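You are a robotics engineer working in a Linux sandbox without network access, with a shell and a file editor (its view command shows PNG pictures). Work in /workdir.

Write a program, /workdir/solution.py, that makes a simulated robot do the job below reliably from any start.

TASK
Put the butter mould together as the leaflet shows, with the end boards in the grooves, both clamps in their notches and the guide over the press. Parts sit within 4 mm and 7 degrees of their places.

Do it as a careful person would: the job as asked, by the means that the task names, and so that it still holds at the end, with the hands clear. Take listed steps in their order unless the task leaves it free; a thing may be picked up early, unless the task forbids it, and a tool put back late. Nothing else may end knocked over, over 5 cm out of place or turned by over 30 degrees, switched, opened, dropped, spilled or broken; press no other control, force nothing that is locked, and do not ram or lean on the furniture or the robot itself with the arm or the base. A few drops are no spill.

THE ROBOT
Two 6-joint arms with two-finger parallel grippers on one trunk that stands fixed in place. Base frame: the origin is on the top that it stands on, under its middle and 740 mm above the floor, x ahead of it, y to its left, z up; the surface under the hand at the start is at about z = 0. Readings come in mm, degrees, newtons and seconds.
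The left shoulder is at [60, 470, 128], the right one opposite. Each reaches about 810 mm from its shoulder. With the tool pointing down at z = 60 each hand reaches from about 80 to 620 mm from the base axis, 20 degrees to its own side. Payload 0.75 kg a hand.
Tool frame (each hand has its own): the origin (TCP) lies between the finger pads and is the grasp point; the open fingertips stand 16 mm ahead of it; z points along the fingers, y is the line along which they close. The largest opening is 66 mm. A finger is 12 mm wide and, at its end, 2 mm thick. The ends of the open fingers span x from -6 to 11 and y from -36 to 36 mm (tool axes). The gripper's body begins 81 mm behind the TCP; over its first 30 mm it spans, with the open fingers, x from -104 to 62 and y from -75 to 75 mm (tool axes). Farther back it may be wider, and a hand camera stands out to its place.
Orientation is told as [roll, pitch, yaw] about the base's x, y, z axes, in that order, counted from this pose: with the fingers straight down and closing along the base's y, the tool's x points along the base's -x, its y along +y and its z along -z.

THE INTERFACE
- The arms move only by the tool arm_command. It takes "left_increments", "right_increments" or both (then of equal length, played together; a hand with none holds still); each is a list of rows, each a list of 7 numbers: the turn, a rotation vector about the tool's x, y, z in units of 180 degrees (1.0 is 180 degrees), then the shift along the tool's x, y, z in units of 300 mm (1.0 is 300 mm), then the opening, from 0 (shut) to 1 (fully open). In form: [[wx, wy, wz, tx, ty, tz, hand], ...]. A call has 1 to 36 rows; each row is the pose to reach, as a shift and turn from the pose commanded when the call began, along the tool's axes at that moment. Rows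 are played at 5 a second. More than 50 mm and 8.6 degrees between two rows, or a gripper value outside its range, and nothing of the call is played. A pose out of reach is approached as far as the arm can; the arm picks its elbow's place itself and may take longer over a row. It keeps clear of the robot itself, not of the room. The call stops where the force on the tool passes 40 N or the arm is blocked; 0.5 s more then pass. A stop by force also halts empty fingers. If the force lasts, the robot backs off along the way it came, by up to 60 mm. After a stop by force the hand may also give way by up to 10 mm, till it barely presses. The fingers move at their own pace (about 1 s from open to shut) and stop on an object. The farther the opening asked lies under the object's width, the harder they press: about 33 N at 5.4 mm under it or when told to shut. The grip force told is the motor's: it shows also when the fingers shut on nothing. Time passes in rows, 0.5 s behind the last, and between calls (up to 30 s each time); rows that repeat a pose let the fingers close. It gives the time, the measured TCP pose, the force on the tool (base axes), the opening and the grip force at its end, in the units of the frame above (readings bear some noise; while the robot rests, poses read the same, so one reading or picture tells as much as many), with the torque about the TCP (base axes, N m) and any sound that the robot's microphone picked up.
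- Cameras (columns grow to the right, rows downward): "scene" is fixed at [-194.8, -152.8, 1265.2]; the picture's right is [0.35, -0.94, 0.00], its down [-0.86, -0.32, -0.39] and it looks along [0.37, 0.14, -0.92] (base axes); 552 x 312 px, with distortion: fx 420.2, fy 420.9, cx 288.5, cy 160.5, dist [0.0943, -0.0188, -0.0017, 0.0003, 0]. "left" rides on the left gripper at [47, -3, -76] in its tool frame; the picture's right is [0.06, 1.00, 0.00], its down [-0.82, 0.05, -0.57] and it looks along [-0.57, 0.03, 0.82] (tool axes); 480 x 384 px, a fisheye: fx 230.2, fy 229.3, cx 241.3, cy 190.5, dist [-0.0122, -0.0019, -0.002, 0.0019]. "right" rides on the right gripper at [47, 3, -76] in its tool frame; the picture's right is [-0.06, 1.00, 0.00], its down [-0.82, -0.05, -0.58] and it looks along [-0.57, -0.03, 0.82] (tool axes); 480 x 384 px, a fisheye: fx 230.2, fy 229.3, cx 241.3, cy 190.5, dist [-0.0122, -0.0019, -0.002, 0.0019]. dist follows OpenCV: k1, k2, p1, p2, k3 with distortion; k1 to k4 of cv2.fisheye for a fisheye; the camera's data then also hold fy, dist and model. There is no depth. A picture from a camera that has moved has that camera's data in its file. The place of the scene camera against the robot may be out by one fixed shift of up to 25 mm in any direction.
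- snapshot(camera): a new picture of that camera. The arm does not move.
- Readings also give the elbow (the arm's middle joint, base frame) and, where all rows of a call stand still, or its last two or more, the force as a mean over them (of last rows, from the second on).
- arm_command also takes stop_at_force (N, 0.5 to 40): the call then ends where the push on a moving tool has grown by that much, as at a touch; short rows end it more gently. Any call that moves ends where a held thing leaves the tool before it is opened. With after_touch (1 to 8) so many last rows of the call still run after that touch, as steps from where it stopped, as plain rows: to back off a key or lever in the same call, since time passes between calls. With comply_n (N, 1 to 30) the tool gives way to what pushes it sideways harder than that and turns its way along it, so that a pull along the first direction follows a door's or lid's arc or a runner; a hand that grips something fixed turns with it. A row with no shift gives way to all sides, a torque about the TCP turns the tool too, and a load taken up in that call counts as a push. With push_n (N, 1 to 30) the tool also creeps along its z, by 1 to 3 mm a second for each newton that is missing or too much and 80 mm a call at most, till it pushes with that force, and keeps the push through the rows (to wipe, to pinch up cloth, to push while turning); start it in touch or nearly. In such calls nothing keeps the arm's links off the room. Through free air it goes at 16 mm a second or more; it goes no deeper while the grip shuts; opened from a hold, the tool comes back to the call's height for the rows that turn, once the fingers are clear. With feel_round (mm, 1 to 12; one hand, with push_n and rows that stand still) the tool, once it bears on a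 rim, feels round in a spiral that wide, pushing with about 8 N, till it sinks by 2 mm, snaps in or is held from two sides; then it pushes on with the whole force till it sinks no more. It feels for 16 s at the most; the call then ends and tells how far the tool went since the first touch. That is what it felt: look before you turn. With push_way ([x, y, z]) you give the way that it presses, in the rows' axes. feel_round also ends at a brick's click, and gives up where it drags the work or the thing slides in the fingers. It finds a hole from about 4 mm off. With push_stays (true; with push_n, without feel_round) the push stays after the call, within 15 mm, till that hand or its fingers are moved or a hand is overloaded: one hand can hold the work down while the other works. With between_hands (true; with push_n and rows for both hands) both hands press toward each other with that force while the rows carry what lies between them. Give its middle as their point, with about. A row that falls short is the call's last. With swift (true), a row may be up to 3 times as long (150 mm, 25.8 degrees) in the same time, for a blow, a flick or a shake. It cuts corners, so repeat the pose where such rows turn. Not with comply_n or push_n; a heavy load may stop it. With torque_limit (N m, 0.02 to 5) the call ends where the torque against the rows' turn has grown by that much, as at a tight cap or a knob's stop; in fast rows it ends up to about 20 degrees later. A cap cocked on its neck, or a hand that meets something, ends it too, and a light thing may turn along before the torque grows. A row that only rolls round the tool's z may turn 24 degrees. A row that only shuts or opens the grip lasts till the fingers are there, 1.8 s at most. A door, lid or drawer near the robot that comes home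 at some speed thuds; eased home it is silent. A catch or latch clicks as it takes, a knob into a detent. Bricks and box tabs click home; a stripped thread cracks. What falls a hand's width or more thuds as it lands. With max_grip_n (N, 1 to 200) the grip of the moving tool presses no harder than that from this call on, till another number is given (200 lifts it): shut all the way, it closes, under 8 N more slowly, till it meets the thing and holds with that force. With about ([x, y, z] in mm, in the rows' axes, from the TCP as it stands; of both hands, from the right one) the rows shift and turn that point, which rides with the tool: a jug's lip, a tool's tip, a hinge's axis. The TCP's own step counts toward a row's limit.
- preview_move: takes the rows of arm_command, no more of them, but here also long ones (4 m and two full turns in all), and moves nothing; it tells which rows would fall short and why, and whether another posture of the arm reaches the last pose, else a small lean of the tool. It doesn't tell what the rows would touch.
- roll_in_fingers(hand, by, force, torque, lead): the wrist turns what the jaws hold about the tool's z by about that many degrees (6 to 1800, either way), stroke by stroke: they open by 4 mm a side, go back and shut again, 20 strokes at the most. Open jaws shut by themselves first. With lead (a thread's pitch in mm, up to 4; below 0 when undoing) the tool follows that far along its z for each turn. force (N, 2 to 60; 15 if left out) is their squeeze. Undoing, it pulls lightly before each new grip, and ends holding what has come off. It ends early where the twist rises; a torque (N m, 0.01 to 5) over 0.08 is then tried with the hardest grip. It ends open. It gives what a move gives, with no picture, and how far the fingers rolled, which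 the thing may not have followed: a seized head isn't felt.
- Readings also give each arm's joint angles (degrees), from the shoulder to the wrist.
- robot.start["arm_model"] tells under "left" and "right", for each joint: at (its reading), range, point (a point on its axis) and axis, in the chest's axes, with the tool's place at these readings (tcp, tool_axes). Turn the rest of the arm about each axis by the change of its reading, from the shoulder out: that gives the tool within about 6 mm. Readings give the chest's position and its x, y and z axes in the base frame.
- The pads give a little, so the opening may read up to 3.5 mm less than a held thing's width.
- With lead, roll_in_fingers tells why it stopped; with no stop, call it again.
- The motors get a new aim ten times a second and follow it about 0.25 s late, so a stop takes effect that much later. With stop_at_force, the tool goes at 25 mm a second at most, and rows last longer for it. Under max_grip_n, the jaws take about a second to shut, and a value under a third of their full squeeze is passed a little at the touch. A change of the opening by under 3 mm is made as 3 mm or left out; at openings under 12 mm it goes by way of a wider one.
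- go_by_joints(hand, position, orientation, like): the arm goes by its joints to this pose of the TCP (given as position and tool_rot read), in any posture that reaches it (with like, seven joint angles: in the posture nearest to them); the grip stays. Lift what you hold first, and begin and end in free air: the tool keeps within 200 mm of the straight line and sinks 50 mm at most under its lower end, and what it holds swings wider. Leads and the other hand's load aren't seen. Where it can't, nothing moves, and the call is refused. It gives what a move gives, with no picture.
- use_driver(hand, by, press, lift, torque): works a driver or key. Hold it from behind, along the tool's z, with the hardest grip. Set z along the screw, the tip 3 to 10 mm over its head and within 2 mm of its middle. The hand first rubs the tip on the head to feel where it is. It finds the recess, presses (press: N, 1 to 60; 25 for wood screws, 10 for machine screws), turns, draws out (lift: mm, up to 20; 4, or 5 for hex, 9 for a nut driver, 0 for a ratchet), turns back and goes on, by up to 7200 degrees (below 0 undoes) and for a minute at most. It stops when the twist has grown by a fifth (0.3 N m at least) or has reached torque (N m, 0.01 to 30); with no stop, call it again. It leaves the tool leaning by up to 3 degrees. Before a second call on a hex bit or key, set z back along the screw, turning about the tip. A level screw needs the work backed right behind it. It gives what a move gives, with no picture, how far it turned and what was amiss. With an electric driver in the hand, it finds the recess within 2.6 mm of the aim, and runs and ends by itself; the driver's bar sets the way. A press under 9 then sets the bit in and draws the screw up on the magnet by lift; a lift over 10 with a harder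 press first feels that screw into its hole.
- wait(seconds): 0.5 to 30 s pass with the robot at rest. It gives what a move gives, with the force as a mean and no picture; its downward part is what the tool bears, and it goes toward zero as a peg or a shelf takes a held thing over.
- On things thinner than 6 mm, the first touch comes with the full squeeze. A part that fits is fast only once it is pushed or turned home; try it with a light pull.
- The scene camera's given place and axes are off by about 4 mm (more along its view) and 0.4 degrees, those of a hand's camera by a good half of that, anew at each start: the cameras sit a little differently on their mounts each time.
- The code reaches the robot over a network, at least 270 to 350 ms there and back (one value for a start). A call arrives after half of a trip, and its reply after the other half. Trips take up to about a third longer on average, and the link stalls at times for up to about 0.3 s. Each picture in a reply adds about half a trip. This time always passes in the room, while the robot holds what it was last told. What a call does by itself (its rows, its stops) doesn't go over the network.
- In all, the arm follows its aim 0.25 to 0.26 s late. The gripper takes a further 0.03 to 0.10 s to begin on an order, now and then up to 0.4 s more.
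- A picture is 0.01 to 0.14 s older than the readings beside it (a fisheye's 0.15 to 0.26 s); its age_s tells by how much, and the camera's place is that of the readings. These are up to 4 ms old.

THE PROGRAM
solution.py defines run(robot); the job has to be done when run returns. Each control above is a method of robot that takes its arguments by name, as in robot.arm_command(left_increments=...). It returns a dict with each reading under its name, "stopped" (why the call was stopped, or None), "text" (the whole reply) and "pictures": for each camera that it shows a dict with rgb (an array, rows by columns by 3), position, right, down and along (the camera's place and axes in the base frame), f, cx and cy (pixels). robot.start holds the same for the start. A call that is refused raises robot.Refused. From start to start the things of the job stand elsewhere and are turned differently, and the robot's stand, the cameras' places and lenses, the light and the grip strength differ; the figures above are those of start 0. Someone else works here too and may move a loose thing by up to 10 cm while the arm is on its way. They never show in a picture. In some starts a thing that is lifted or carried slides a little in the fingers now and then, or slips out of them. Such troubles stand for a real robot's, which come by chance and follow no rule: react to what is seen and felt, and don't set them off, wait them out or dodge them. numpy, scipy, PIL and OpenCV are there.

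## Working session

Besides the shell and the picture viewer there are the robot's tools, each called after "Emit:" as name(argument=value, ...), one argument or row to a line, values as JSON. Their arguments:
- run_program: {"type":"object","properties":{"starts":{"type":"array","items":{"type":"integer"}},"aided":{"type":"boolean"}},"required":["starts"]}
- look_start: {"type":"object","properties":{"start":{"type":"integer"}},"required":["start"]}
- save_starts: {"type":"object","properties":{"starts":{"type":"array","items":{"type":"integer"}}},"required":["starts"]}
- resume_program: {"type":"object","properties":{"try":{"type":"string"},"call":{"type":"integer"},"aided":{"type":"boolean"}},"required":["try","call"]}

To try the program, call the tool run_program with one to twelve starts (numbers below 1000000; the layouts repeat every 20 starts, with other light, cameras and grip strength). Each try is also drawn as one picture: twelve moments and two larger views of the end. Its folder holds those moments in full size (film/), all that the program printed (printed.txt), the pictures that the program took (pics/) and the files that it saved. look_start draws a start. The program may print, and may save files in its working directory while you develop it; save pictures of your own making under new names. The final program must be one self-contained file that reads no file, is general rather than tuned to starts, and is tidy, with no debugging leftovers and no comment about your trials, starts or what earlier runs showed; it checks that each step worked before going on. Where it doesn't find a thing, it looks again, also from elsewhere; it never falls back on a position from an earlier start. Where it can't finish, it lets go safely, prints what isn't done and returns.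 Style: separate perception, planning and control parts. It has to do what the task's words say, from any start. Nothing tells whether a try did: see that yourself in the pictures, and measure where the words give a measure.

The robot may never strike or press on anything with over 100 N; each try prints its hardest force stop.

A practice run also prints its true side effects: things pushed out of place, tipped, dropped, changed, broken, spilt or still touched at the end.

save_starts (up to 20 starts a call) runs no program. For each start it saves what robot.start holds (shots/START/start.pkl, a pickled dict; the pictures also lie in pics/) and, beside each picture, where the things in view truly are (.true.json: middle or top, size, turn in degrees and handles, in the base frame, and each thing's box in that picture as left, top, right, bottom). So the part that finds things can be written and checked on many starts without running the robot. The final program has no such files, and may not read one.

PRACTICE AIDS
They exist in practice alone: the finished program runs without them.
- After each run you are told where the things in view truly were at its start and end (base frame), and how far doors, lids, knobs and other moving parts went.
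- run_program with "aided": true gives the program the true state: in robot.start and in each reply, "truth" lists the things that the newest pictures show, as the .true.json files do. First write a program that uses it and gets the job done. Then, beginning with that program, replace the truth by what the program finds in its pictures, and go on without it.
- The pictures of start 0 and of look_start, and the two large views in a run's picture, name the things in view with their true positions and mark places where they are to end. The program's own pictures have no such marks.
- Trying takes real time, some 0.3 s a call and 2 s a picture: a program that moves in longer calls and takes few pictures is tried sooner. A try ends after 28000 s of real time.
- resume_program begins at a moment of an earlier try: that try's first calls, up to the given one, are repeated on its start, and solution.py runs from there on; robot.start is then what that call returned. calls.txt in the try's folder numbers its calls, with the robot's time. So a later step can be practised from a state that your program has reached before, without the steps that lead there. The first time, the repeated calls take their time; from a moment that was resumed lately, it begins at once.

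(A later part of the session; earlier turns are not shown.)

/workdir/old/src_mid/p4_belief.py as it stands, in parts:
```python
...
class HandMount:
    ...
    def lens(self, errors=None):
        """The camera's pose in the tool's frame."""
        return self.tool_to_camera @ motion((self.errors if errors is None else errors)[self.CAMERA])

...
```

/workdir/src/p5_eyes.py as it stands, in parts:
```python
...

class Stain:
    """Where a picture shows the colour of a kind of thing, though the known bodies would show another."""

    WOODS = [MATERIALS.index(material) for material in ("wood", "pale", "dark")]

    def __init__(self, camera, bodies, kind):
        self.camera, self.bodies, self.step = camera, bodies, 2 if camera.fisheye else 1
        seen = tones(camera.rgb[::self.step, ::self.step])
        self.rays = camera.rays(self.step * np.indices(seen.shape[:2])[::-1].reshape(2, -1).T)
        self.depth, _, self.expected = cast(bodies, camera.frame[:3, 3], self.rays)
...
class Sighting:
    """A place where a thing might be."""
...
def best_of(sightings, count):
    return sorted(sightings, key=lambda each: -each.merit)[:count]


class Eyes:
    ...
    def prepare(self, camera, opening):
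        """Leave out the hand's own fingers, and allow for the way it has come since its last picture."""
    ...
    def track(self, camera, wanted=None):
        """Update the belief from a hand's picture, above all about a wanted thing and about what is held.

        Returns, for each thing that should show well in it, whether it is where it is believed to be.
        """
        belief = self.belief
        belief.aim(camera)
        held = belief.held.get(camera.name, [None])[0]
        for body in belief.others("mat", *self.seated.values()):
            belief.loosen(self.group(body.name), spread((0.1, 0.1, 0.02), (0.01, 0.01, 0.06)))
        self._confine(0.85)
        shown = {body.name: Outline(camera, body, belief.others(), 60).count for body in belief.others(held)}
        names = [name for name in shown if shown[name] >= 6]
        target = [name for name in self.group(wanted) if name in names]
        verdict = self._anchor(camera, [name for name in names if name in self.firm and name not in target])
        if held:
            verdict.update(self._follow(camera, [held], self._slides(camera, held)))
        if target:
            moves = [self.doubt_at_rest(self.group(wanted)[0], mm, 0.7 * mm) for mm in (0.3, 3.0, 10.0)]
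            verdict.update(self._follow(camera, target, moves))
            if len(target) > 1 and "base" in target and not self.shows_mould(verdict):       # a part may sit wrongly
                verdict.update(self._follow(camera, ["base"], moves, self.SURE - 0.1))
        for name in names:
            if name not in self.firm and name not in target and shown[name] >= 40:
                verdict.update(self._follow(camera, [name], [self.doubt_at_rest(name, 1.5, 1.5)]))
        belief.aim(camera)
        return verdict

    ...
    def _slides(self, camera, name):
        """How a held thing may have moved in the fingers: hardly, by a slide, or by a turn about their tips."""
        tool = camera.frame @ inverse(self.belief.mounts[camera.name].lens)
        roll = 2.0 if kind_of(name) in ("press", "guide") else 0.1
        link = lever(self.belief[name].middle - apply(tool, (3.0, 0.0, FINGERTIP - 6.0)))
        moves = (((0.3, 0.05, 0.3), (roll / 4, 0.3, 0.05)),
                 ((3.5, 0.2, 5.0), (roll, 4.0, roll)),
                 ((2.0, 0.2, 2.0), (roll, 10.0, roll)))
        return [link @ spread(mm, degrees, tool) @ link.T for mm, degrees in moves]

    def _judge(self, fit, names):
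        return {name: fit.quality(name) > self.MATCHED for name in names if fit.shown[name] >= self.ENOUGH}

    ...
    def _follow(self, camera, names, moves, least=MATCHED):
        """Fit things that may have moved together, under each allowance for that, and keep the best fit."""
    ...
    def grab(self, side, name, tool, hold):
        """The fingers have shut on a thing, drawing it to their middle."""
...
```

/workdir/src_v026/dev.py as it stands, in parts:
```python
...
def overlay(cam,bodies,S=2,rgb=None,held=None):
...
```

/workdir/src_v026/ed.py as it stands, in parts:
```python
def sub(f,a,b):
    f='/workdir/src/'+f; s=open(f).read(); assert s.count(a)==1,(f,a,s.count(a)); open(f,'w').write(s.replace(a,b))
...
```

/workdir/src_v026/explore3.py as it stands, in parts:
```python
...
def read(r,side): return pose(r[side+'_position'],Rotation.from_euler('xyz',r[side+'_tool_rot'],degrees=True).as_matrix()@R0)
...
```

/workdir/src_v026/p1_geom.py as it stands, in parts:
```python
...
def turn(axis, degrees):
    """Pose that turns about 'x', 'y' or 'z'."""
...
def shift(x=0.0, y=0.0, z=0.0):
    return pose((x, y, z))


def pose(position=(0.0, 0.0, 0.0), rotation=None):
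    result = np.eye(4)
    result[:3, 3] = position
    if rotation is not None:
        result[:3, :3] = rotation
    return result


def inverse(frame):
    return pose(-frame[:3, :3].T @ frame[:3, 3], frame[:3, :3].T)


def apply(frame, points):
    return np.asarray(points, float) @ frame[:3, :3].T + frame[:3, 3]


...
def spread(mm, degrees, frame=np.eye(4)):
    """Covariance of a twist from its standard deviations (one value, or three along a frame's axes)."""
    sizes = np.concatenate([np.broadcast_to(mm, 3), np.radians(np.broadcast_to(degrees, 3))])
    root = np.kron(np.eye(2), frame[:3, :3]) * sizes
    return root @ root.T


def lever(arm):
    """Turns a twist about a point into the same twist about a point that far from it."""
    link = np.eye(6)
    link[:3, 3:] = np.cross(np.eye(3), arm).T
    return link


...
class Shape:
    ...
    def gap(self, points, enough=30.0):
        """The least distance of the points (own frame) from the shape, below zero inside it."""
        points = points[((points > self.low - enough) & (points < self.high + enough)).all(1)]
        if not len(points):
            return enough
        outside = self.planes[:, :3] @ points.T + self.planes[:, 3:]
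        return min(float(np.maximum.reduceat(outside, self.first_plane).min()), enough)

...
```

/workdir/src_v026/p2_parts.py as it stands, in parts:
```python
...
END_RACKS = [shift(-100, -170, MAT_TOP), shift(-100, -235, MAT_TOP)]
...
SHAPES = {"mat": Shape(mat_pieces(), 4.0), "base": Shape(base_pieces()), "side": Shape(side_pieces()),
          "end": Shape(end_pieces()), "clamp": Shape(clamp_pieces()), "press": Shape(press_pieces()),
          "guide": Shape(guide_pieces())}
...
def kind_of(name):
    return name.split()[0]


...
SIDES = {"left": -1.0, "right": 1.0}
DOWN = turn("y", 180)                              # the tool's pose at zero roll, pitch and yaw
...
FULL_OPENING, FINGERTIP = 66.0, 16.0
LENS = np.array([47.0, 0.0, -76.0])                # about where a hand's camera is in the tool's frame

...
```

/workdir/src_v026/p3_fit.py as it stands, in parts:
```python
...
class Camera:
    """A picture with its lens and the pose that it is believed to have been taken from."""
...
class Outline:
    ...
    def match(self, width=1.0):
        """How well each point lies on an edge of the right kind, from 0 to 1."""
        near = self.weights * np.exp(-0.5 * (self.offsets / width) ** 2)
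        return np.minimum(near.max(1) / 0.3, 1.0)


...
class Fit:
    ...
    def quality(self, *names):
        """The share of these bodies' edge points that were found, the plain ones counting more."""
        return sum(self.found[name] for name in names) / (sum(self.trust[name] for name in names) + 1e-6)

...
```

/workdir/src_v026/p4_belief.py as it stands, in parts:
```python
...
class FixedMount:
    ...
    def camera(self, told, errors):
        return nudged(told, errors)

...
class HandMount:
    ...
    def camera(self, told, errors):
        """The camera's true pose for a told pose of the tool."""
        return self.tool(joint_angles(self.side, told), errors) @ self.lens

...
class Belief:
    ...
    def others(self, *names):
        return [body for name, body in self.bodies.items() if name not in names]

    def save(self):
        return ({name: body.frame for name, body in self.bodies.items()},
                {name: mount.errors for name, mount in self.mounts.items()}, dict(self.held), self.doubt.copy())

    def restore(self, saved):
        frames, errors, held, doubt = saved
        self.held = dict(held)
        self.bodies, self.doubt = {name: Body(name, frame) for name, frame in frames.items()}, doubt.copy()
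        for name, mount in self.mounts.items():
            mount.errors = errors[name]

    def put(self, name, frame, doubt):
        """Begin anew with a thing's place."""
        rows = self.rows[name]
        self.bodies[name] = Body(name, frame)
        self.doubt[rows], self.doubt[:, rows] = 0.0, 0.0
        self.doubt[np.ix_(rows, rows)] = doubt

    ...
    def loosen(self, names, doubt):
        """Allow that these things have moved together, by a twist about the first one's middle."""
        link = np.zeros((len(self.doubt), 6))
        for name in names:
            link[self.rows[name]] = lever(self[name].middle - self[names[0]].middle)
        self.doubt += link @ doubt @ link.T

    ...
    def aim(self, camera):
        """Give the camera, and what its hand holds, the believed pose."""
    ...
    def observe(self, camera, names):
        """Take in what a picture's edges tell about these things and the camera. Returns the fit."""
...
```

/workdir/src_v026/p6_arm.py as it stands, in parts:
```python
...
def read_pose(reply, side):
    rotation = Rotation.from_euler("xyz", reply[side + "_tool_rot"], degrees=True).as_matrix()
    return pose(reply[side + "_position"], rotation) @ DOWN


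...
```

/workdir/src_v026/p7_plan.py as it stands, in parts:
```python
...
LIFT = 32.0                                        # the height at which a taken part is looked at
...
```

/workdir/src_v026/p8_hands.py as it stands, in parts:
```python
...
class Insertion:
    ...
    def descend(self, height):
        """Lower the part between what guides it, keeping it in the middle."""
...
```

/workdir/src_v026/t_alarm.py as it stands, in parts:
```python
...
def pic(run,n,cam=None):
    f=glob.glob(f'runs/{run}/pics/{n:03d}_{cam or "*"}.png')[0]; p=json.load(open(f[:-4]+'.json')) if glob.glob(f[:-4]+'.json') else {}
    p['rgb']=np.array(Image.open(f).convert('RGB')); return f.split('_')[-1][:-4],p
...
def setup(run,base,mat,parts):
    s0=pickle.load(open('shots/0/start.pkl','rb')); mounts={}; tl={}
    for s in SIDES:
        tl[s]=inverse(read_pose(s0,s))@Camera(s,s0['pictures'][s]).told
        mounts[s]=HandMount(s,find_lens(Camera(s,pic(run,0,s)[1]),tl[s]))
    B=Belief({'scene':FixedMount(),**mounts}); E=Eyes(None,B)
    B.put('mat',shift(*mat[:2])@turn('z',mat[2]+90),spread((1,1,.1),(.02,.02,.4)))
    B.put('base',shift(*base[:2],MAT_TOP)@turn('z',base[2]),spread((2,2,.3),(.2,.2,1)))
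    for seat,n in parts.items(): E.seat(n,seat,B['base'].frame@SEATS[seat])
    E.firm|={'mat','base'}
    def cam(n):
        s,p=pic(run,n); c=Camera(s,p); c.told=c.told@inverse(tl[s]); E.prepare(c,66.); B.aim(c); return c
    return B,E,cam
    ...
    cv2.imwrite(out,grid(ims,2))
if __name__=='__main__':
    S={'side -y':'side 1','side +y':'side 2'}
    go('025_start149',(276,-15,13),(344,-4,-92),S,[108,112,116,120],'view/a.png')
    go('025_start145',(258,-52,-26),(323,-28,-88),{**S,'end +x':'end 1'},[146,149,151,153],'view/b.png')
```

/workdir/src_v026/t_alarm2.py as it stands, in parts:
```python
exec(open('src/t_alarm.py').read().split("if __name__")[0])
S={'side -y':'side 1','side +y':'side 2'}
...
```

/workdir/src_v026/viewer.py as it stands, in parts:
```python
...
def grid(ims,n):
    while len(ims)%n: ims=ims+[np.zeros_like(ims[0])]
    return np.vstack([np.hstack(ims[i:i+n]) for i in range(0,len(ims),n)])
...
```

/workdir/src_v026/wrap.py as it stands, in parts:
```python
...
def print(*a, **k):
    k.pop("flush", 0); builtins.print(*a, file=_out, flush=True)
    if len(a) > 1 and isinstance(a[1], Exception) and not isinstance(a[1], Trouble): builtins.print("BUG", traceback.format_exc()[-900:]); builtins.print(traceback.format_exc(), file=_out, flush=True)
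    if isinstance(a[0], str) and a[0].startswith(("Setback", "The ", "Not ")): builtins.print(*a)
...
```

```bash
cd /workdir; export OMP_NUM_THREADS=1; grep -c "descend.*True" runs/0[12][0-9]_*/trace.txt | awk -F: '{s+=$2} END{print "descend ok",s}'; grep "descend.*False" runs/01[7-9]_*/trace.txt runs/02*/trace.txt | cut -c1-170; sed -n 1,150p src/p7_plan.py
```

```text
descend ok 740
runs/017_start41/trace.txt:   -- descend (11.0,)  False off [ 1.3  0.1 14. ] ends [ 1.3  0.1 13.7] [ 1.3  0.2 14.2]
runs/017_start41/trace.txt:   -- descend (11.0,)  False off [ 1.3  0.1 13.7] ends [ 1.3  0.3 13.4] [ 1.3 -0.2 13.9]
runs/017_start41/trace.txt:   -- descend (11.0,)  False off [ 0.3  0.9 13.2] ends [ 0.3  1.2 13.2] [ 0.3  0.6 13.2]
runs/017_start41/trace.txt:   -- descend (11.0,)  False off [-2.   0.4 13.2] ends [-2.   0.3 13.5] [-2.   0.4 13. ]
runs/017_start41/trace.txt:   -- descend (11.0,)  False off [ 0.3  0.6 18.9] ends [ 0.3  0.6 19.2] [ 0.3  0.5 18.6]
runs/017_start41/trace.txt:   -- descend (11.0,)  False off [-1.8 -0.4 14.1] ends [-1.8 -0.3 14.4] [-1.8 -0.6 13.9]
runs/017_start41/trace.txt:   -- descend (11.0,)  False off [-3.7  1.2 13.7] ends [-3.7  1.2 14. ] [-3.7  1.1 13.3]
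runs/017_start41/trace.txt:   -- descend (11.0,)  False off [-3.7  1.  13.6] ends [-3.7  1.  13.9] [-3.7  1.1 13.4]
runs/017_start41/trace.txt:   -- descend (11.0,)  False off [-0.6 -0.2 13.5] ends [-0.6 -0.2 13.7] [-0.6 -0.2 13.3]
runs/017_start41/trace.txt:   -- descend (11.0,)  False off [ 0.4  0.6 13.3] ends [ 0.5  0.8 13.4] [ 0.4  0.3 13.2]
runs/017_start41/trace.txt:   -- descend (11.0,)  False off [-4.   1.6 13.5] ends [-4.   1.6 13.7] [-4.   1.6 13.3]
runs/017_start41/trace.txt:   -- descend (11.0,)  False off [-0.4  1.4 13.2] ends [-0.4  1.9 13.3] [-0.4  0.9 13. ]
runs/017_start41/trace.txt:   -- descend (11.0,)  False off [ 1.   0.  13.2] ends [ 1.   0.2 13.2] [ 1.  -0.1 13.1]
runs/017_start41/trace.txt:   -- descend (11.0,)  False off [ 0.4  0.6 13.4] ends [ 0.4  0.9 13.5] [ 0.4  0.3 13.2]
runs/017_start41/trace.txt:   -- descend (11.0,)  False off [ 0.6  1.4 13.1] ends [ 0.6  1.6 13.3] [ 0.6  1.2 13. ]
runs/017_start41/trace.txt:   -- descend (11.0,)  False off [ 0.8  1.1 13.2] ends [ 0.8  1.3 13.1] [ 0.8  1.  13.2]
runs/017_start41/trace.txt:   -- descend (11.0,)  False off [ 0.5  0.6 13.3] ends [ 0.5  0.8 13.3] [ 0.5  0.5 13.3]
runs/017_start41/trace.txt:   -- descend (11.0,)  False off [ 0.4  0.9 13.1] ends [ 0.4  1.1 13.2] [ 0.4  0.7 13. ]
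runs/017_start41/trace.txt:   -- descend (11.0,)  False off [-0.3  0.9 13.1] ends [-0.3  1.  13.3] [-0.3  0.8 12.9]
runs/017_start41/trace.txt:   -- descend (11.0,)  False off [-1.3  0.8 13.5] ends [-1.3  0.8 13.5] [-1.3  0.9 13.5]
runs/017_start41/trace.txt:   -- descend (11.0,)  False off [ 0.5  1.1 13.1] ends [ 0.5  1.1 13.1] [ 0.5  1.  13. ]
runs/017_start41/trace.txt:   -- descend (11.0,)  False off [-0.6  0.  15.3] ends [-0.6  0.  15.4] [-0.6  0.1 15.2]
runs/017_start41/trace.txt:   -- descend (11.0,)  False off [-3.3  1.3 13.1] ends [-3.3  1.4 13.3] [-3.3  1.2 12.8]
runs/017_start41/trace.txt:   -- descend (11.0,)  False off [-4.2  0.9 13.5] ends [-4.2  0.7 13.7] [-4.2  1.  13.3]
runs/017_start41/trace.txt:   -- descend (11.0,)  False off [-3.6  0.1 13.3] ends [-3.6 -0.2 13.4] [-3.6  0.4 13.1]
runs/017_start41/trace.txt:   -- descend (11.0,)  False off [ 0.4  1.  13.4] ends [ 0.4  1.2 13.5] [ 0.4  0.8 13.3]
runs/017_start41/trace.txt:   -- descend (11.0,)  False off [-0.   0.4 13.3] ends [-0.   0.4 13.3] [-0.   0.4 13.2]
runs/017_start41/trace.txt:   -- descend (11.0,)  False off [-0.6  1.1 13.2] ends [-0.6  1.2 13.2] [-0.6  1.  13.2]
runs/018_start70/trace.txt:   -- descend (2.5,)  False off [-1.3 -1.   6.7] ends [-1.3 -1.3  6.7] [-1.3 -0.6  6.7]
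runs/018_start71/trace.txt:   -- descend (11.0,)  False off [ 0.7 -0.1 15.4] ends [ 0.7 -0.1 15.3] [ 0.7 -0.1 15.5]
runs/018_start71/trace.txt:   -- descend (11.0,)  False off [-0.8 -1.3 15. ] ends [-0.8 -1.2 14.8] [-0.8 -1.3 15.3]
runs/018_start71/trace.txt:   -- descend (11.0,)  False off [-0.9 -2.6 14.3] ends [-0.9 -2.4 14.4] [-0.9 -2.7 14.1]
runs/018_start71/trace.txt:   -- descend (11.0,)  False off [ 1.2  0.2 13.2] ends [ 1.2 -0.  13. ] [ 1.2  0.3 13.5]
runs/018_start71/trace.txt:   -- descend (11.0,)  False off [ 5.9  5.8 16.7] ends [ 5.9  5.1 16. ] [ 5.9  6.4 17.4]
runs/018_start71/trace.txt:   -- descend (11.0,)  False off [ 0.7 -0.5 16.8] ends [ 0.7 -0.5 16.5] [ 0.7 -0.5 17.1]
runs/018_start71/trace.txt:   -- descend (11.0,)  False off [ 0.9 -0.6 16.4] ends [ 0.9 -0.7 16.2] [ 0.9 -0.5 16.6]
runs/018_start71/trace.txt:   -- descend (11.0,)  False off [ 2.2 -1.7 15.5] ends [ 2.2 -1.7 15. ] [ 2.2 -1.8 16.1]
runs/018_start71/trace.txt:   -- descend (11.0,)  False off [ 0.2 -0.8 15.4] ends [ 0.2 -0.7 15.2] [ 0.2 -0.9 15.7]
runs/018_start74/trace.txt:   -- descend (11.0,)  False off [ 1.3  0.  13.2] ends [ 1.3  0.2 13. ] [ 1.3 -0.2 13.3]
runs/018_start74/trace.txt:   -- descend (11.0,)  False off [ 0.8  0.4 13.4] ends [ 0.8  0.4 13.3] [ 0.8  0.5 13.5]
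runs/018_start74/trace.txt:   -- descend (11.0,)  False off [ 0.4  1.  13.5] ends [ 0.4  1.1 13.4] [ 0.4  0.9 13.6]
runs/018_start74/trace.txt:   -- descend (11.0,)  False off [ 0.3  0.4 13.1] ends [ 0.3  0.3 12.9] [ 0.3  0.6 13.3]
runs/018_start74/trace.txt:   -- descend (11.0,)  False off [-0.9  1.2 13.1] ends [-0.9  1.1 13.3] [-0.9  1.3 13. ]
runs/018_start74/trace.txt:   -- descend (11.0,)  False off [-0.9  1.1 13.8] ends [-0.9  1.  13.7] [-0.9  1.2 13.9]
runs/018_start74/trace.txt:   -- descend (11.0,)  False off [ 1.1  1.1 14.5] ends [ 1.1  1.1 14.4] [ 1.1  1.1 14.6]
# ======================================================================================
# Planning: where the parts belong, how to take them, and where the base should stand
# ======================================================================================

@dataclass(frozen=True)
class Handling:
    """How a kind of part is pinched and put in."""

    width: float                                   # between the fingers
    tips: float                                    # height of the fingertips in the part's frame
    angles: tuple                                  # turns about z of the closing line, from the y axis
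    gates: tuple                                   # heights over its seat at which it has to fit into something
    play: tuple                                    # how exactly it has to arrive there, along and across
    last: float = 2.5                              # the height from which it slides home by its own weight
    release: float = 11.0                          # by so much the fingers open to let it go
    offsets: tuple = (0.0,)                        # places of the pinch along the part
    edge: tuple = ()                               # a lower edge that goes through the last gate first,
    tilt: float = 0.0                              # with the part tilted by so much


HANDLING = {"side": Handling(14.0, 42.0, (0, 180), (9.0,), (1.4, 0.9), release=24.0, edge=(90, 0, 0), tilt=3.5),
            "end": Handling(10.0, 36.0, (0, 180), (65.0,), (1.0, 0.7), 11.0, 20.0, (0.0, -7.0, 7.0, -13.0, 13.0)),
            "clamp": Handling(14.0, 29.0, (0, 180), (28.0, 8.0), (1.2, 0.9), 1.0, edge=(0, 7, CLAMP_LEG), tilt=15.0),
            "press": Handling(28.0, 76.0, tuple(range(0, 360, 15)), (65.0,), (0.9, 0.9), release=16.0),
            "guide": Handling(48.0, 15.0, (*range(-45, 46, 15), *range(135, 226, 15)), (35.0, 12.0), (1.0, 1.0))}

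# Pinches for a part that has fallen over: the point between the fingers, the axis they close along, the width there.
# A side is too high for the fingers, so it is taken by the lug between a notch and its end.
ODD_PINCHES = {"side": [((x, 0, z), 0, 5.5) for x in (-87.25, 87.25) for z in (70, 72, 74, 76, 78)],
               "end": [((x, 0, 33), 2, 65.0) for x in (-27, -20, -13, 13, 20, 27)]
               + [((x, 0, z), 1, 10.0) for x in (-27, 27) for z in (14, 24)],
               "clamp": [((x, 0, 29), axis, width)
                         for x in (-36, -28, 28, 36) for axis, width in ((1, 14.0), (2, 18.0))],
               "press": [((0, 0, 45), axis, 19.0) for axis in (0, 1)]
               + [((x, y, 6), 2, 12.0) for x in (-44, 0, 44) for y in (-24, 0, 24) if x or y],
               "guide": [((x, 0, 20), axis, width) for x in (-37, 37) for axis, width in ((1, 22.0), (2, 16.0))]}
HOVER = 18.0                                       # the height over a gate from which the seat is looked at
LIFT = 32.0                                        # the height at which a taken part is looked at
BULKS = (0.6, 0.4, 0.2, 0.0)                       # how much thicker the fingers are taken to be, for a wide berth


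def seat_frame(belief, seat, seated):
    """Where a part belongs, going by where the parts that take it truly stand."""
    base, frame = belief["base"].frame, SEATS[seat]
    if kind_of(seat) == "side":
        return base @ shift(y=0.2 * np.sign(frame[1, 3])) @ frame

    def top(other, x=0.0):
        body = belief[seated[other]]
        return apply(inverse(base) @ body.frame, (x, 0, body.shape.high[2]))

    near, far = top("side -y", frame[0, 3]), top("side +y", -frame[0, 3])
    middle, yaw = (near + far) / 2, math.degrees(math.atan2(near[0] - far[0], far[1] - near[1]))
    if seat == "press":
        middle[0], yaw = (top("end -x")[0] + top("end +x")[0]) / 2, yaw / 2
    if seat == "guide":
        knob = top("press")
        middle, yaw = np.clip(middle * (0, 1, 0), knob - 0.9, knob + 0.9), 0.0
    return base @ shift(middle[0], middle[1], frame[2, 3]) @ turn("z", yaw) @ pose(rotation=frame[:3, :3])


def pinch(tips, angle, tilt):
    """The tool's pose with its fingertips at a point, turned about z and tilted about the closing line."""
    return pose(tips) @ turn("z", angle) @ turn("y", tilt) @ DOWN @ shift(z=-FINGERTIP)


def aslant(tool):
    """The shift that raises a tool by 1 mm and keeps between its fingers what is there."""
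    closing = tool[:3, 1]
    return (np.array([0.0, 0.0, 1.0]) - closing[2] * closing) / (1.0 - closing[2] ** 2)


def pole_clearance(points):
    return (np.hypot(points[:, 0], points[:, 1]) - np.where(points[:, 2] < 85, 50, 32)).min()


def leaflet_clearance(belief, points):
    """The leaflet leans back behind the mat, and behind every part that lies there."""
    mat = inverse(belief["mat"].frame)
    foot = max(LEAFLET_X - 18.0, *(apply(mat, body.middle)[0] + 45.0 for body in belief.others()))
    return (foot + 0.6 * points[:, 2] - apply(mat, points)[:, 0]).min()


def clearance(belief, points, *ignored):
    """The least distance of points from the things, the table, the robot's pole and the leaflet."""
    gaps = [body.shape.gap(apply(inverse(body.frame), points)) for body in belief.others(*ignored)]
    return min(gaps + [points[:, 2].min(), pole_clearance(points), leaflet_clearance(belief, points)])


def rack_clearance(belief, points):
    return RACKS.gap(apply(inverse(belief["mat"].frame), points * (1, 1, 0) + (0, 0, MAT_TOP + 6)))


def hand_clearance(belief, tool, opening, *ignored, bulk=0.0):
    """The room round the fingers, if they were thicker by a share; the palm has to keep farther off."""
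    points = np.vstack(finger_points(opening, FINGER.skin * (1 + bulk / 2, 1 + bulk, 1)))
    return min(clearance(belief, apply(tool, points), *ignored), clearance(belief, apply(tool, PALM.skin)) - 8.0)


def hands_apart(giving, taking):
    """The room between two hands on the same part, while the taking one comes in."""
    points = np.vstack([*finger_points(taking.opening), PALM.skin])
    points = np.vstack([apply(inverse(giving.hold) @ taking.hold @ shift(z=-back), points) for back in (0, 12, 30)])
    fingers = min(FINGER.gap(points * (1, side, 1) - (0, giving.width / 2, 0)) for side in (1, -1))
    return min(fingers, PALM.gap(points) - 8.0)


def strain(arm, tools):
    """What it costs an arm to take these poses; infinite if it can't."""
    joints = [arm.mount.joints(tool) for tool in tools]
    least = min(map(slack, joints))
    return np.inf if least < 4.0 else 40.0 / (least - 2.0) + 0.01 * max(abs(q[5]) for q in joints)


@dataclass(frozen=True)
class Grasp:
    arm: Arm
    hold: np.ndarray                               # the tool's pose in the part's frame
    width: float
    opening: float


@dataclass(frozen=True)
class Plan:
    """How a part is lifted; and, if it is to be put in, by which grasp, in which seat and which way round."""

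    lifting: Grasp
    putting: Grasp = None
    seat: str = None
    half: np.ndarray = None
    offer: np.ndarray = None                       # the part's frame when it is handed over
    goal: np.ndarray = None                        # for what is shifted along the mat: its new frame


def fitting_opening(belief, name, hold, width, bulk):
    """The widest opening with which the fingers can come down round a part; None if there is none."""
    body, openings = belief[name], [min(width + room, FULL_OPENING) for room in (40, 24, 16, 11)]
    tools = [pose(up * aslant(body.frame @ hold)) @ body.frame @ hold for up in (0, 14, 28, 50)]

    def room(tool, opening):
        own = body.shape.gap(apply(inverse(body.frame) @ tool, np.vstack(finger_points(opening))))
        return min(hand_clearance(belief, tool, opening, name, bulk=bulk), own + 0.5)

    gaps = [min(room(tool, opening) for tool in tools) for opening in openings]
    best = int(np.argmax(np.minimum(gaps, 5.0)))
    return openings[best] if gaps[best] > 0.4 else None


def holds(kind):
    """The pinches of a standing part, each with what it costs."""
```

```bash
cd /workdir; sed -n 160,345p src/p7_plan.py; sed -n 250,302p src/p5_eyes.py
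```

```text
def odd_holds(body):
    """The pinches of a part in any pose that come from above, each with its width and what it costs."""
    angles = np.radians(range(0, 360, 15))
    for (point, axis, width), sign, angle in itertools.product(ODD_PINCHES[body.kind], (1, -1), angles):
        closing, first, second = np.roll(np.eye(3), -axis, 0)
        fingers = math.cos(angle) * first + math.sin(angle) * second
        site = pose(point, np.column_stack([np.cross(sign * closing, fingers), sign * closing, fingers]))
        slant = lean(body.frame @ site @ DOWN)
        for depth in (6.0, 4.0, 2.0) if slant < 52 else ():
            hold = site @ shift(z=depth - FINGERTIP)
            if body.shape.gap(apply(hold, np.vstack(finger_points(width + 3.0)))) > 0.3:
                cost = (slant / 20) ** 2 - depth / 2
                if body.kind == "side":            # as much of the lug as possible should be between the fingers
                    cost += apply(hold, (3.75, 0, FINGERTIP - 4))[2] / 2
                if width > 60:                     # the finger that comes down last should meet the bevelled foot
                    cost += abs(point[0]) / 7 - sign
                yield hold, width, cost


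def lifting_strain(arm, body, hold):
    tool = body.frame @ hold
    if lean(tool @ DOWN) > 56:
        return np.inf
    return strain(arm, [tool, pose((LIFT + 15) * aslant(tool)) @ tool]) / 2


def placings(arm, kind, hold, goals):
    """How an arm could bring a part that it holds so to the goals: (cost, seat, half turn, tool's pose there)."""
    for (seat, frame), half in itertools.product(goals.items(), half_turns(kind)):
        cost = strain(arm, [frame @ shift(z=up) @ half @ hold for up in (0, HANDLING[kind].gates[0] + HOVER)])
        if cost < np.inf:
            yield cost, seat, half, frame @ half @ hold


def cheapest(options, count=None):
    """The options that are possible, without their costs, the cheapest first."""
    return [option[1:] for option in sorted(options, key=lambda option: option[0])[:count] if option[0] < np.inf]


def berths(options, count):
    """So many of the cheapest options, each preceded by every bulk of the fingers; a narrow berth costs more."""
    options = sorted(options, key=lambda option: option[0])[:count]
    return cheapest([(cost + 14 * (0.75 - bulk) ** 2, bulk, *rest) for cost, *rest in options for bulk in BULKS])


def plan_direct(belief, arms, name, goals):
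    """The easiest way for one hand to take a part and put it at one of the goals; None if there is none."""
    body, handling, options = belief[name], HANDLING[kind_of(name)], []
    for arm, (hold, cost) in itertools.product(arms, holds(body.kind)):
        cost += lifting_strain(arm, body, hold)
        if cost < np.inf:
            options += [(cost + more, arm, hold, *rest) for more, *rest in placings(arm, body.kind, hold, goals)]
    for bulk, arm, hold, seat, half, tool in berths(options, 150):
        if hand_clearance(belief, tool, handling.width + handling.release, name) > 0.0:
            opening = fitting_opening(belief, name, hold, handling.width, bulk)
            if opening:
                grasp = Grasp(arm, hold, handling.width, opening)
                return Plan(grasp, grasp, seat, half)
    return None


def liftings(belief, arms, name, pinches):
    """The grasps with which a part can be lifted, the easiest first. The pinches are (hold, width, cost)."""
    options = [(cost + lifting_strain(arm, belief[name], hold), arm, hold, width)
               for (hold, width, cost), arm in itertools.product(pinches, arms)]
    for bulk, arm, hold, width in berths(options, 250):
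        opening = fitting_opening(belief, name, hold, width, bulk)
        if opening:
            yield Grasp(arm, hold, width, opening)


def plan_lifting(belief, arms, name):
    """The easiest way to lift a part; None if there is none."""
    kind = kind_of(name)
    for pinches in (((hold, HANDLING[kind].width, cost) for hold, cost in holds(kind)), odd_holds(belief[name])):
        for grasp in liftings(belief, arms, name, pinches):
            return Plan(grasp)
    return None


def crosswise(first, second):
    """Whether two holds point ways that let the two hands meet."""
    return -0.6 < first[:3, 2] @ second[:3, 2] < 0.45


def plan_offer(giving, taking):
    """The best frame for a part while one hand takes it from the other, each leaning to its own side; or None."""
    if not crosswise(giving.hold, taking.hold) or hands_apart(giving, taking) < 4.0:
        return None
    first, second = giving.hold[:3, 2], taking.hold[:3, 2]
    across, up = unit(first - second) * SIDES[giving.arm.side], -unit(first + second)
    centred = inverse(pose((giving.hold + taking.hold)[:3, 3] / 2, np.column_stack([np.cross(across, up), across, up])))
    offers = [shift(x, 0, 225) @ turn("z", yaw) @ turn("y", pitch) @ centred
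              for x in (280, 340) for yaw in (0, -25, 25) for pitch in (0, -20)]
    costs = [sum(strain(grasp.arm, [offer @ grasp.hold @ shift(z=-back) for back in (0, 70)])
                 for grasp in (giving, taking)) for offer in offers]
    return offers[int(np.argmin(costs))] if min(costs) < 14.0 else None


def plan_handover(belief, arms, name, goals):
    """How one hand lifts a fallen part and the other takes it over to put it in; None if there is no way."""
    kind, handling, takers = kind_of(name), HANDLING[kind_of(name)], {}
    for arm in arms:
        options = [(cost + more, hold, *rest)
                   for hold, cost in holds(kind) for more, *rest in placings(arm, kind, hold, goals)]
        takers[arm] = [(Grasp(arm, hold, handling.width, min(handling.width + 28.0, FULL_OPENING)), seat, half)
                       for hold, seat, half, tool in cheapest(options, 160)
                       if hand_clearance(belief, tool, handling.width + handling.release, name) > 0.0]
    givers = [arm for arm in arms if any(takers[other] for other in arms if other is not arm)]
    pinches = [each for each in odd_holds(belief[name])
               if any(crosswise(each[0], taker[0].hold) for arm in arms for taker in takers[arm])]
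    for giving in itertools.islice(liftings(belief, givers, name, pinches), 40):
        for taking, seat, half in (taker for arm in arms if arm is not giving.arm for taker in takers[arm]):
            offer = plan_offer(giving, taking)
            if offer is not None:
                return Plan(giving, taking, seat, half, offer)
    return None


def plan_straightening(arms, upright):
    """The easiest pinch of a side that should stand in this frame."""
    options = [(cost + strain(arm, [shift(z=up) @ upright @ hold for up in (0, 55)]), arm, hold)
               for arm, (hold, cost) in itertools.product(arms, holds("side"))]
    _, arm, hold = min(options, key=lambda option: option[0])
    return Grasp(arm, hold, HANDLING["side"].width, FULL_OPENING)


def free_place(belief, arm, name, hold, keep_clear=()):
    """The nearest roomy place, on the mat or else beside it, where an arm can set down what it holds; or None."""
    body, mat = belief[name], belief["mat"].frame
    rests = [rest @ half for rest in resting_poses(body.kind) for half in half_turns(body.kind)]
    rest = min(rests, key=lambda rest: lean(rest @ hold @ DOWN) + lean(rest) / 3)
    taken = [Body("base", frame) for frame in (belief["base"].frame, *keep_clear)]

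    def suits(frame, floor, margin):
        beyond = (np.abs(apply(inverse(mat) @ frame, body.shape.corners)[:, :2]) - MAT_HALF).max(1)
        if beyond.max() > -5.0 if floor else beyond.min() < margin:
            return False
        points = apply(frame, body.shape.skin) * (1, 1, 0) + (0, 0, MAT_TOP + 8)
        return (min(other.shape.gap(apply(inverse(other.frame), points), 60.0) for other in taken) >= 1.5 * margin
                and clearance(belief, points + (0, 0, 12), name, "mat") >= margin
                and rack_clearance(belief, points) >= margin
                and strain(arm, [shift(z=up) @ frame @ hold for up in (0, 50)]) < 6.0
                and hand_clearance(belief, frame @ hold, arm.width + 24, name, "mat", bulk=0.3) >= margin / 2)

    for floor, ys in ((MAT_TOP, range(-250, 251, 20)), (0.0, (-370, -330, 330, 370))):
        places = [mat @ shift(x, y, floor) @ turn("z", yaw) @ rest
                  for x in range(-130, 131, 20) for y in ys for yaw in range(0, 360, 30)]
        places.sort(key=lambda frame: np.dot(distance(body.frame, frame), (1.0, 0.6)))
        for margin, frame in itertools.product((30.0, 20.0, 10.0), places):
            if suits(frame, floor, margin):
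                return frame
    return None


def slope(body):
    """For a board: the angle between its faces and the table; zero when it lies flat."""
    return math.degrees(math.acos(min(abs(body.frame[2, 1]), 1.0)))


def plan_slide(belief, arms, name):
    """The shortest push of two fingertips that brings a lying board to where it can be lifted; or None."""
    body, mat = belief[name], inverse(belief["mat"].frame)
    start, skin, up = body.frame, apply(body.frame, body.shape.skin), body.frame[:3, 1] * np.sign(body.frame[2, 1])
    flat = nudged(start, np.append(np.zeros(3), math.radians(slope(body)) * unit(np.cross(up, (0, 0, 1)))), body.middle)
    least = min(clearance(belief, skin, name), 0.0) - 2.0
    for margin, length, angle in itertools.product((24.0, 12.0, 4.0), (30, 55, 80, 110, 140), range(0, 360, 10)):
        way = apply(turn("z", angle), (length, 0, 0))
        points = (apply(flat, body.shape.skin) + way) * (1, 1, 0) + (0, 0, MAT_TOP + 8)
        beyond = (np.abs(apply(mat, points)[:, :2]) - MAT_HALF).max(1)
        if ((beyond.max() > -3.0 and beyond.min() < margin)
                or min(clearance(belief, points + (0, 0, 12), name, "mat"), rack_clearance(belief, points)) < margin
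                or min(clearance(belief, skin + share * way, name) for share in np.linspace(0.1, 1, 10)) < least):
            continue
        goal = pose(way + (0, 0, MAT_TOP * (beyond.max() < 0) + body.shape.high[1] - body.middle[2])) @ flat
        grasp, body.frame = pushing_grasp(belief, arms, name, way), goal
        liftable = grasp and plan_lifting(belief, arms, name)
        body.frame = start
        if liftable:
            return Plan(grasp, goal=goal)
    return None


def pushing_grasp(belief, arms, name, way):
    """The easiest way to set two fingertips behind a lying board, with room to push it along; None if there is none."""
    body, angle, opening, options = belief[name], math.degrees(math.atan2(way[1], way[0])), 34.0, []
            return sighting

        belief.aim(camera)
        sightings = [attempt(frame) for frame in likely_places(Stain(camera, [], "mat"), "mat", MAT_AREA)]
        for count in (2, 2, 1):
            sightings = [attempt(each.frame) for each in best_of(sightings, count)]
        if not sightings or sightings[0].share < self.PRESENT:
            return False
        belief.restore(sightings[0].belief)
        self.firm = set(belief.bodies)
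        return True

    def take_stock(self, camera):
        """See in a picture of the scene whether the mat has been shifted, and which loose parts have gone."""
        moves = [self.doubt_at_rest("mat", mm, mm / 4) for mm in (0.1, 8.0, 35.0)]
        self._follow(camera, self.group("mat"), moves, self.PRESENT)
        for body in self.belief.others("mat", *self.group("base")):
            verdict = self._follow(camera, [body.name], [self.doubt_at_rest(body.name, 1.5, 1.5)], self.PRESENT)
            if not verdict.get(body.name, True) and self.match[body.name] < self.PRESENT:
                self.lose(body.name)

    def find(self, camera, name, around=None, radius=130.0):
        """Search a picture for a thing, everywhere or round a point. If it isn't found nothing changes."""
        belief, kind, group = self.belief, kind_of(name), self.group(name)
        belief.aim(camera)
        saved, others = belief.save(), belief.others(*group)
        riders = {part: inverse(belief[name].frame) @ belief[part].frame for part in group[1:]}
        area = WORK_AREA if around is None else np.clip(around[:2] + [[-radius], [radius]], *WORK_AREA)
        stain = Stain(camera, others, kind)

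        def attempt(frame, least=3 * self.ENOUGH):
            belief.put(name, frame, spread(0.2, 0.1))
            for part, place in riders.items():
                belief.attach(part, frame @ place, name, spread(0.5, 0.3))
            belief.loosen(group, self.doubt_at_rest(name, 5.0, 6.0))
            fit = belief.observe(camera, group)
            share = fit.quality(*group) * (sum(fit.shown.values()) >= least)
            amount, cover = stain.explained(belief[name])
            merit = plausibility(belief[name], belief.others(*group)) * share ** (5 if camera.fisheye else 2) * amount
            merit *= 1 + 0.7 * grooves_show(camera, belief[name], others)
            sighting = Sighting(merit, share, cover, belief[name].frame, belief.save())
            belief.restore(saved)
            belief.aim(camera)
            return sighting

        frames = [way for frame in likely_places(stain, kind, area) for way in ways_to_rest(others, kind, frame)]
        sightings = [attempt(frame) for frame in (*frames, *self.free_seats(kind).values())]
        if name in belief.bodies:
            sightings.append(attempt(belief[name].frame, self.ENOUGH))
        sightings += [attempt(each.frame) for each in best_of(sightings, 3) if each.share < 0.9]
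        sightings = [each for each in sightings if each.share > self.MATCHED and each.share * each.cover > self.FOUND]
        for middle in (middle for other, middle in self.mistaken if other == name and not camera.fisheye):
            sightings = [each for each in sightings if math.dist(apply(each.frame, SHAPES[kind].middle), middle) > 25]
```

```bash
cd /workdir; export OMP_NUM_THREADS=1; cat > src/t_swing.py <<'EOF'
exec(open('src/t_alarm.py').read().split("if __name__")[0])
run='026_start182'
def start():
    B,E,cam=setup(run,(238,2,35),(306,-8,-96),{'side -y':'side 2','side +y':'side 1'})
    for k,r in enumerate(END_RACKS,1): B.put(f'end {k}',B['mat'].frame@r,spread((1,.4,.2),(.2,.05,.3))); E.firm.add(f'end {k}')
    s0=pickle.load(open('shots/0/start.pkl','rb')); tl={s:inverse(read_pose(s0,s))@Camera(s,s0['pictures'][s]).told for s in SIDES}
    def cam(n,w):
        s,p=pic(run,n); c=Camera(s,p); c.told=c.told@inverse(tl[s]); E.prepare(c,w); B.aim(c); return c
    for n in (113,113,116): print(n,E.track(cam(n,66. if n==113 else 50.),'end 1'),E.match['end 1'])
    m=B.mounts['right']; c=cam(121,9.); tool=shift(z=-LIFT)@c.frame@inverse(m.lens)
    E.grab('right','end 1',tool,inverse(B['end 1'].frame)@tool)
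    return B,E,cam
def hold(B):
    g=inverse(B.mounts['right'].lens@B.held['right'][1]); return g[:3,3],Rotation.from_matrix((g@inverse(DOWN))[:3,:3]).as_euler('xyz',degrees=True)
if __name__=='__main__':
    B,E,cam=start(); ims=[]
    for n in (121,124,126,129,134,136,138,141):
        c=cam(n,9.); t=time.process_time(); v=E.track(c,'base' if n>121 else None)
        print(n,[k for k in v if not v[k]],'q %.2f base %.2f'%(E.match['end 1'],E.match.get('base',0)),*hold(B),'%.1fs'%(time.process_time()-t))
        ims.append(lab(overlay(c,B.others(),2,held='end 1')[:600,280:680],n))
    cv2.imwrite('view/a.png',grid(ims,4))
EOF
python3 src/t_swing.py
```

```text
113 {'mat': np.True_, 'base': np.True_, 'side 1': np.True_, 'end 2': np.True_, 'end 1': np.True_} 0.925965983935115
113 {'mat': np.True_, 'base': np.True_, 'side 1': np.True_, 'end 2': np.True_, 'end 1': np.True_} 0.925615820999912
116 {'mat': np.True_, 'base': np.True_, 'side 1': np.True_, 'end 2': np.True_, 'end 1': np.True_} 0.9414040870067564
121 [] q 0.97 base 0.00 [-8.2  0.1 51.1] [-0.2 -6.2  0.2] 0.3s
124 ['end 1', 'side 2'] q 0.24 base 0.60 [-8.2  0.1 51.1] [-0.2 -6.2  0.2] 1.3s
126 ['end 1'] q 0.26 base 0.84 [-8.2  0.1 51.1] [-0.2 -6.2  0.2] 0.8s
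129 ['end 1', 'side 2'] q 0.25 base 0.56 [-8.2  0.1 51.1] [-0.2 -6.2  0.2] 1.4s
134 ['end 1', 'base', 'side 2', 'side 1'] q 0.28 base 0.69 [-8.2  0.1 51.1] [-0.2 -6.2  0.2] 1.7s
136 ['end 1', 'base', 'side 2', 'side 1'] q 0.30 base 0.64 [-8.2  0.1 51.1] [-0.2 -6.2  0.2] 1.1s
138 ['end 1', 'base', 'side 2', 'side 1'] q 0.32 base 0.61 [-8.2  0.1 51.1] [-0.2 -6.2  0.2] 1.1s
141 ['end 1', 'base', 'side 2', 'side 1'] q 0.30 base 0.63 [-8.2  0.1 51.1] [-0.2 -6.2  0.2] 1.5s
```

View /workdir/view/a.png

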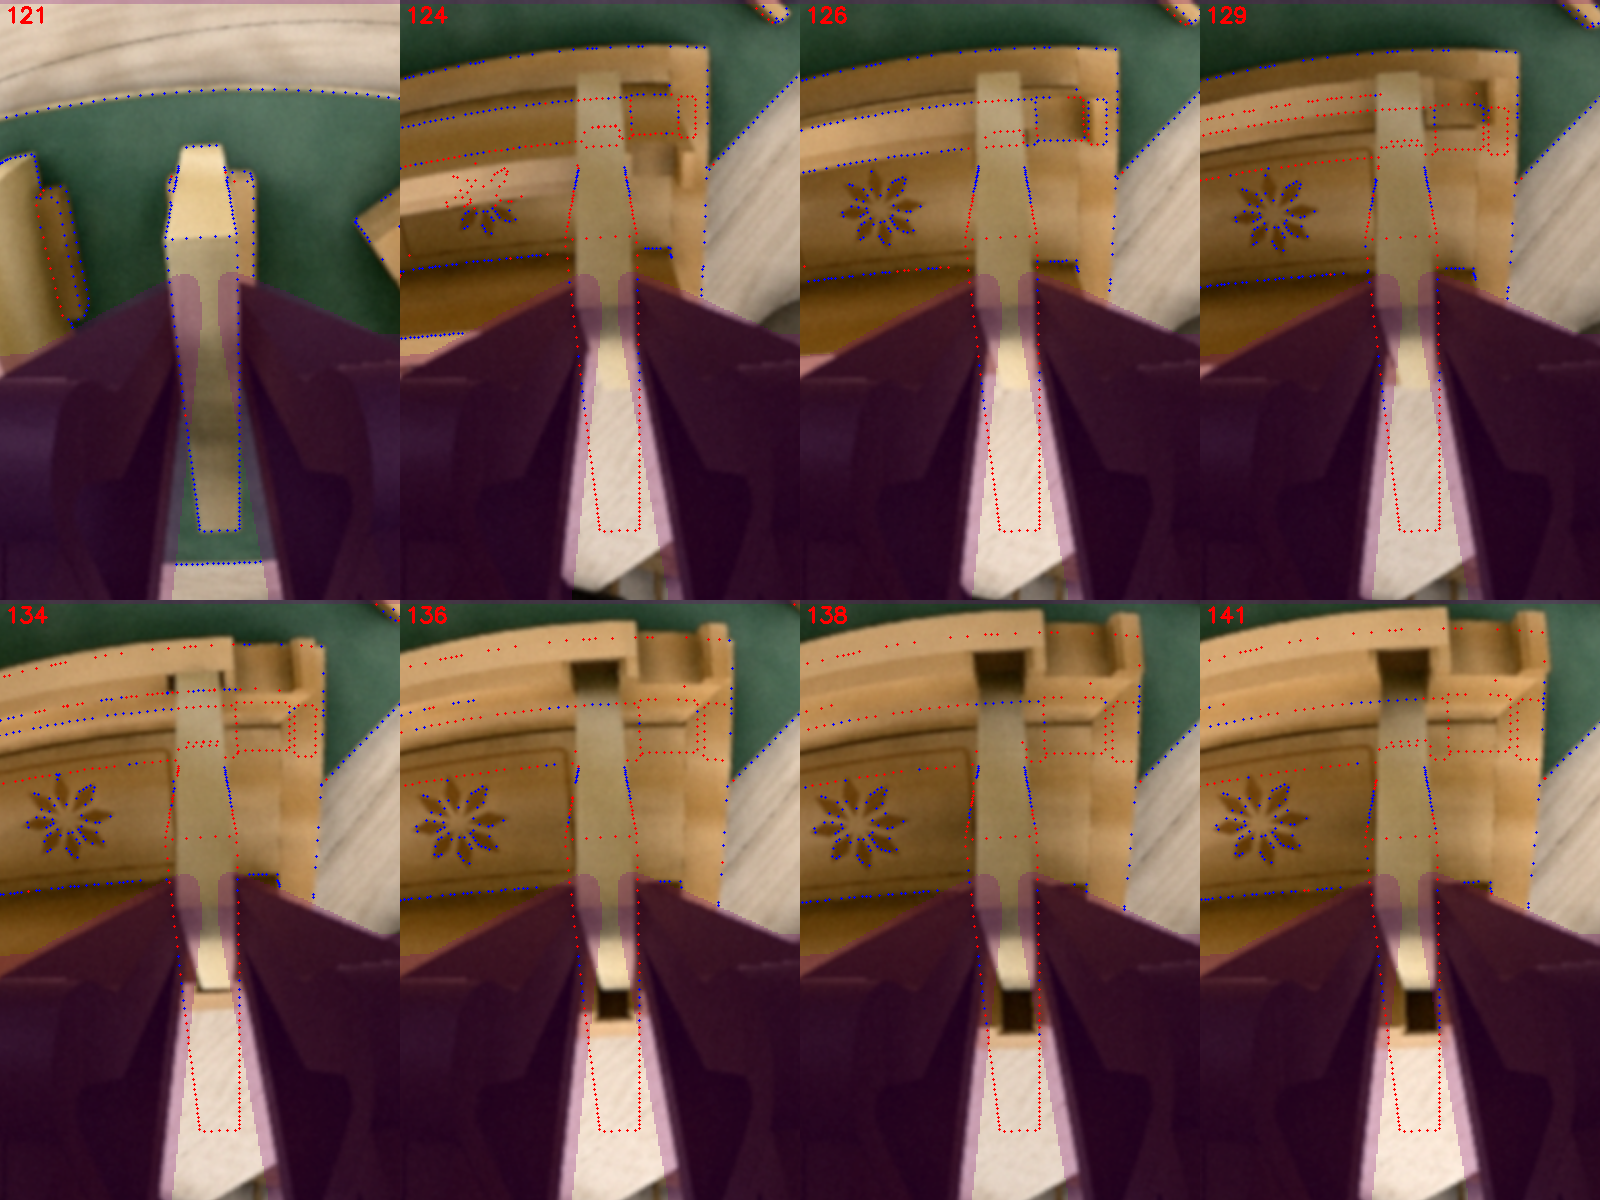

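```bash
cd /workdir; export OMP_NUM_THREADS=1; diff -rq src src_v026 | head; cat src/ed.py; python3 - <<'EOF'
exec(open('src/ed.py').read())
sub('src/p5_eyes.py','''            verdict.update(self._follow(camera, [held], self._slides(camera, held)))
''','''            verdict.update(self._follow(camera, [held], self._slides(camera, held)))
            if not verdict.get(held, True):
                verdict[held] = self._find_in_hand(camera, held)
''')
sub('src/p5_eyes.py','''        link = lever(self.belief[name].middle - apply(tool, (3.0, 0.0, FINGERTIP - 6.0)))
''','''        link = lever(self.belief[name].middle - apply(tool, PAD))
''')
sub('src/p5_eyes.py','''    def _judge(self, fit, names):
''','''    def _find_in_hand(self, camera, name):
        """Try all the ways in which a held thing may have slid and swung; adopt one that fits far better."""
        belief, saved = self.belief, self.belief.save()
        lens = belief.mounts[camera.name].lens

        def attempt(carried):
            belief.held[camera.name] = (name, inverse(lens) @ carried)
            belief.aim(camera)
            belief.loosen([name], self._slides(camera, name)[1])
            fit = belief.observe(camera, [name])
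            sighting = Sighting(fit.merit, fit.quality(name), 1.0, lens @ belief.held[camera.name][1], belief.save())
            belief.restore(saved)
            belief.aim(camera)
            return sighting

        before = attempt(lens @ belief.held[camera.name][1])
        sightings = [attempt(carried) for carried in ways_to_hang(SHAPES[kind_of(name)], before.frame)]
        for count in (5, 2):
            sightings += [attempt(each.frame) for each in best_of(sightings, count)]
        for best in best_of(sightings, 1):
            if best.share > max(self.MATCHED, before.share + 0.15) and best.merit > before.merit + 3 * self.SURPRISE:
                belief.restore(best.belief)
                self.match[name] = best.share
                return True
        return False

    def _judge(self, fit, names):
''')
sub('src/p5_eyes.py','''class Stain:
''','''def ways_to_hang(shape, carried):
    """Poses in the tool's frame of a held part that has slid down or along between the fingers and swung there."""
    slid = [shift(x, 0, z) @ carried for x in range(-30, 31, 15) for z in (0, 12, 24)]
    return [pose(PAD) @ turn("y", angle) @ pose(-PAD) @ frame for frame in slid for angle in range(-60, 61, 15)
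            if shape.gap(apply(inverse(frame), PAD - np.linspace((0, 0, 0), (0, 0, 12), 3))) < 10.0]


class Stain:
''')
sub('src/p2_parts.py','''LENS = np''','''PAD = np.array([3.0, 0.0, 10.0])                   # where the fingers press on what they hold, in the tool's frame
LENS = np''')
EOF
python3 src/t_swing.py
```

```text
Only in src: t_swing.py
def sub(f,a,b):
    f='/workdir/src/'+f; s=open(f).read(); assert s.count(a)==1,(f,a,s.count(a)); open(f,'w').write(s.replace(a,b))
def between(f,a,b,new):
    f='/workdir/src/'+f; s=open(f).read(); i=s.index(a); j=s.index(b,i) if b else len(s); open(f,'w').write(s[:i]+new+s[j:])
113 {'mat': np.True_, 'base': np.True_, 'side 1': np.True_, 'end 2': np.True_, 'end 1': np.True_} 0.925965983935115
113 {'mat': np.True_, 'base': np.True_, 'side 1': np.True_, 'end 2': np.True_, 'end 1': np.True_} 0.925615820999912
116 {'mat': np.True_, 'base': np.True_, 'side 1': np.True_, 'end 2': np.True_, 'end 1': np.True_} 0.9414040870067564
121 [] q 0.97 base 0.00 [-8.2  0.1 51.1] [-0.2 -6.2  0.2] 0.3s
124 ['end 1', 'side 2'] q 0.24 base 0.60 [-8.2  0.1 51.1] [-0.2 -6.2  0.2] 1.4s
126 ['end 1'] q 0.26 base 0.84 [-8.2  0.1 51.1] [-0.2 -6.2  0.2] 0.7s
129 ['end 1', 'side 2'] q 0.25 base 0.56 [-8.2  0.1 51.1] [-0.2 -6.2  0.2] 1.0s
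134 ['end 1', 'base', 'side 2', 'side 1'] q 0.28 base 0.69 [-8.2  0.1 51.1] [-0.2 -6.2  0.2] 1.3s
136 ['end 1', 'base', 'side 2', 'side 1'] q 0.30 base 0.64 [-8.2  0.1 51.1] [-0.2 -6.2  0.2] 1.4s
138 ['end 1', 'base', 'side 2', 'side 1'] q 0.32 base 0.61 [-8.2  0.1 51.1] [-0.2 -6.2  0.2] 1.4s
141 ['end 1', 'base', 'side 2', 'side 1'] q 0.30 base 0.63 [-8.2  0.1 51.1] [-0.2 -6.2  0.2] 1.2sTraceback (most recent call last):
  File "<stdin>", line 2, in <module>
  File "<string>", line 2, in sub
FileNotFoundError: [Errno 2] No such file or directory: '/workdir/src/src/p5_eyes.py'
```

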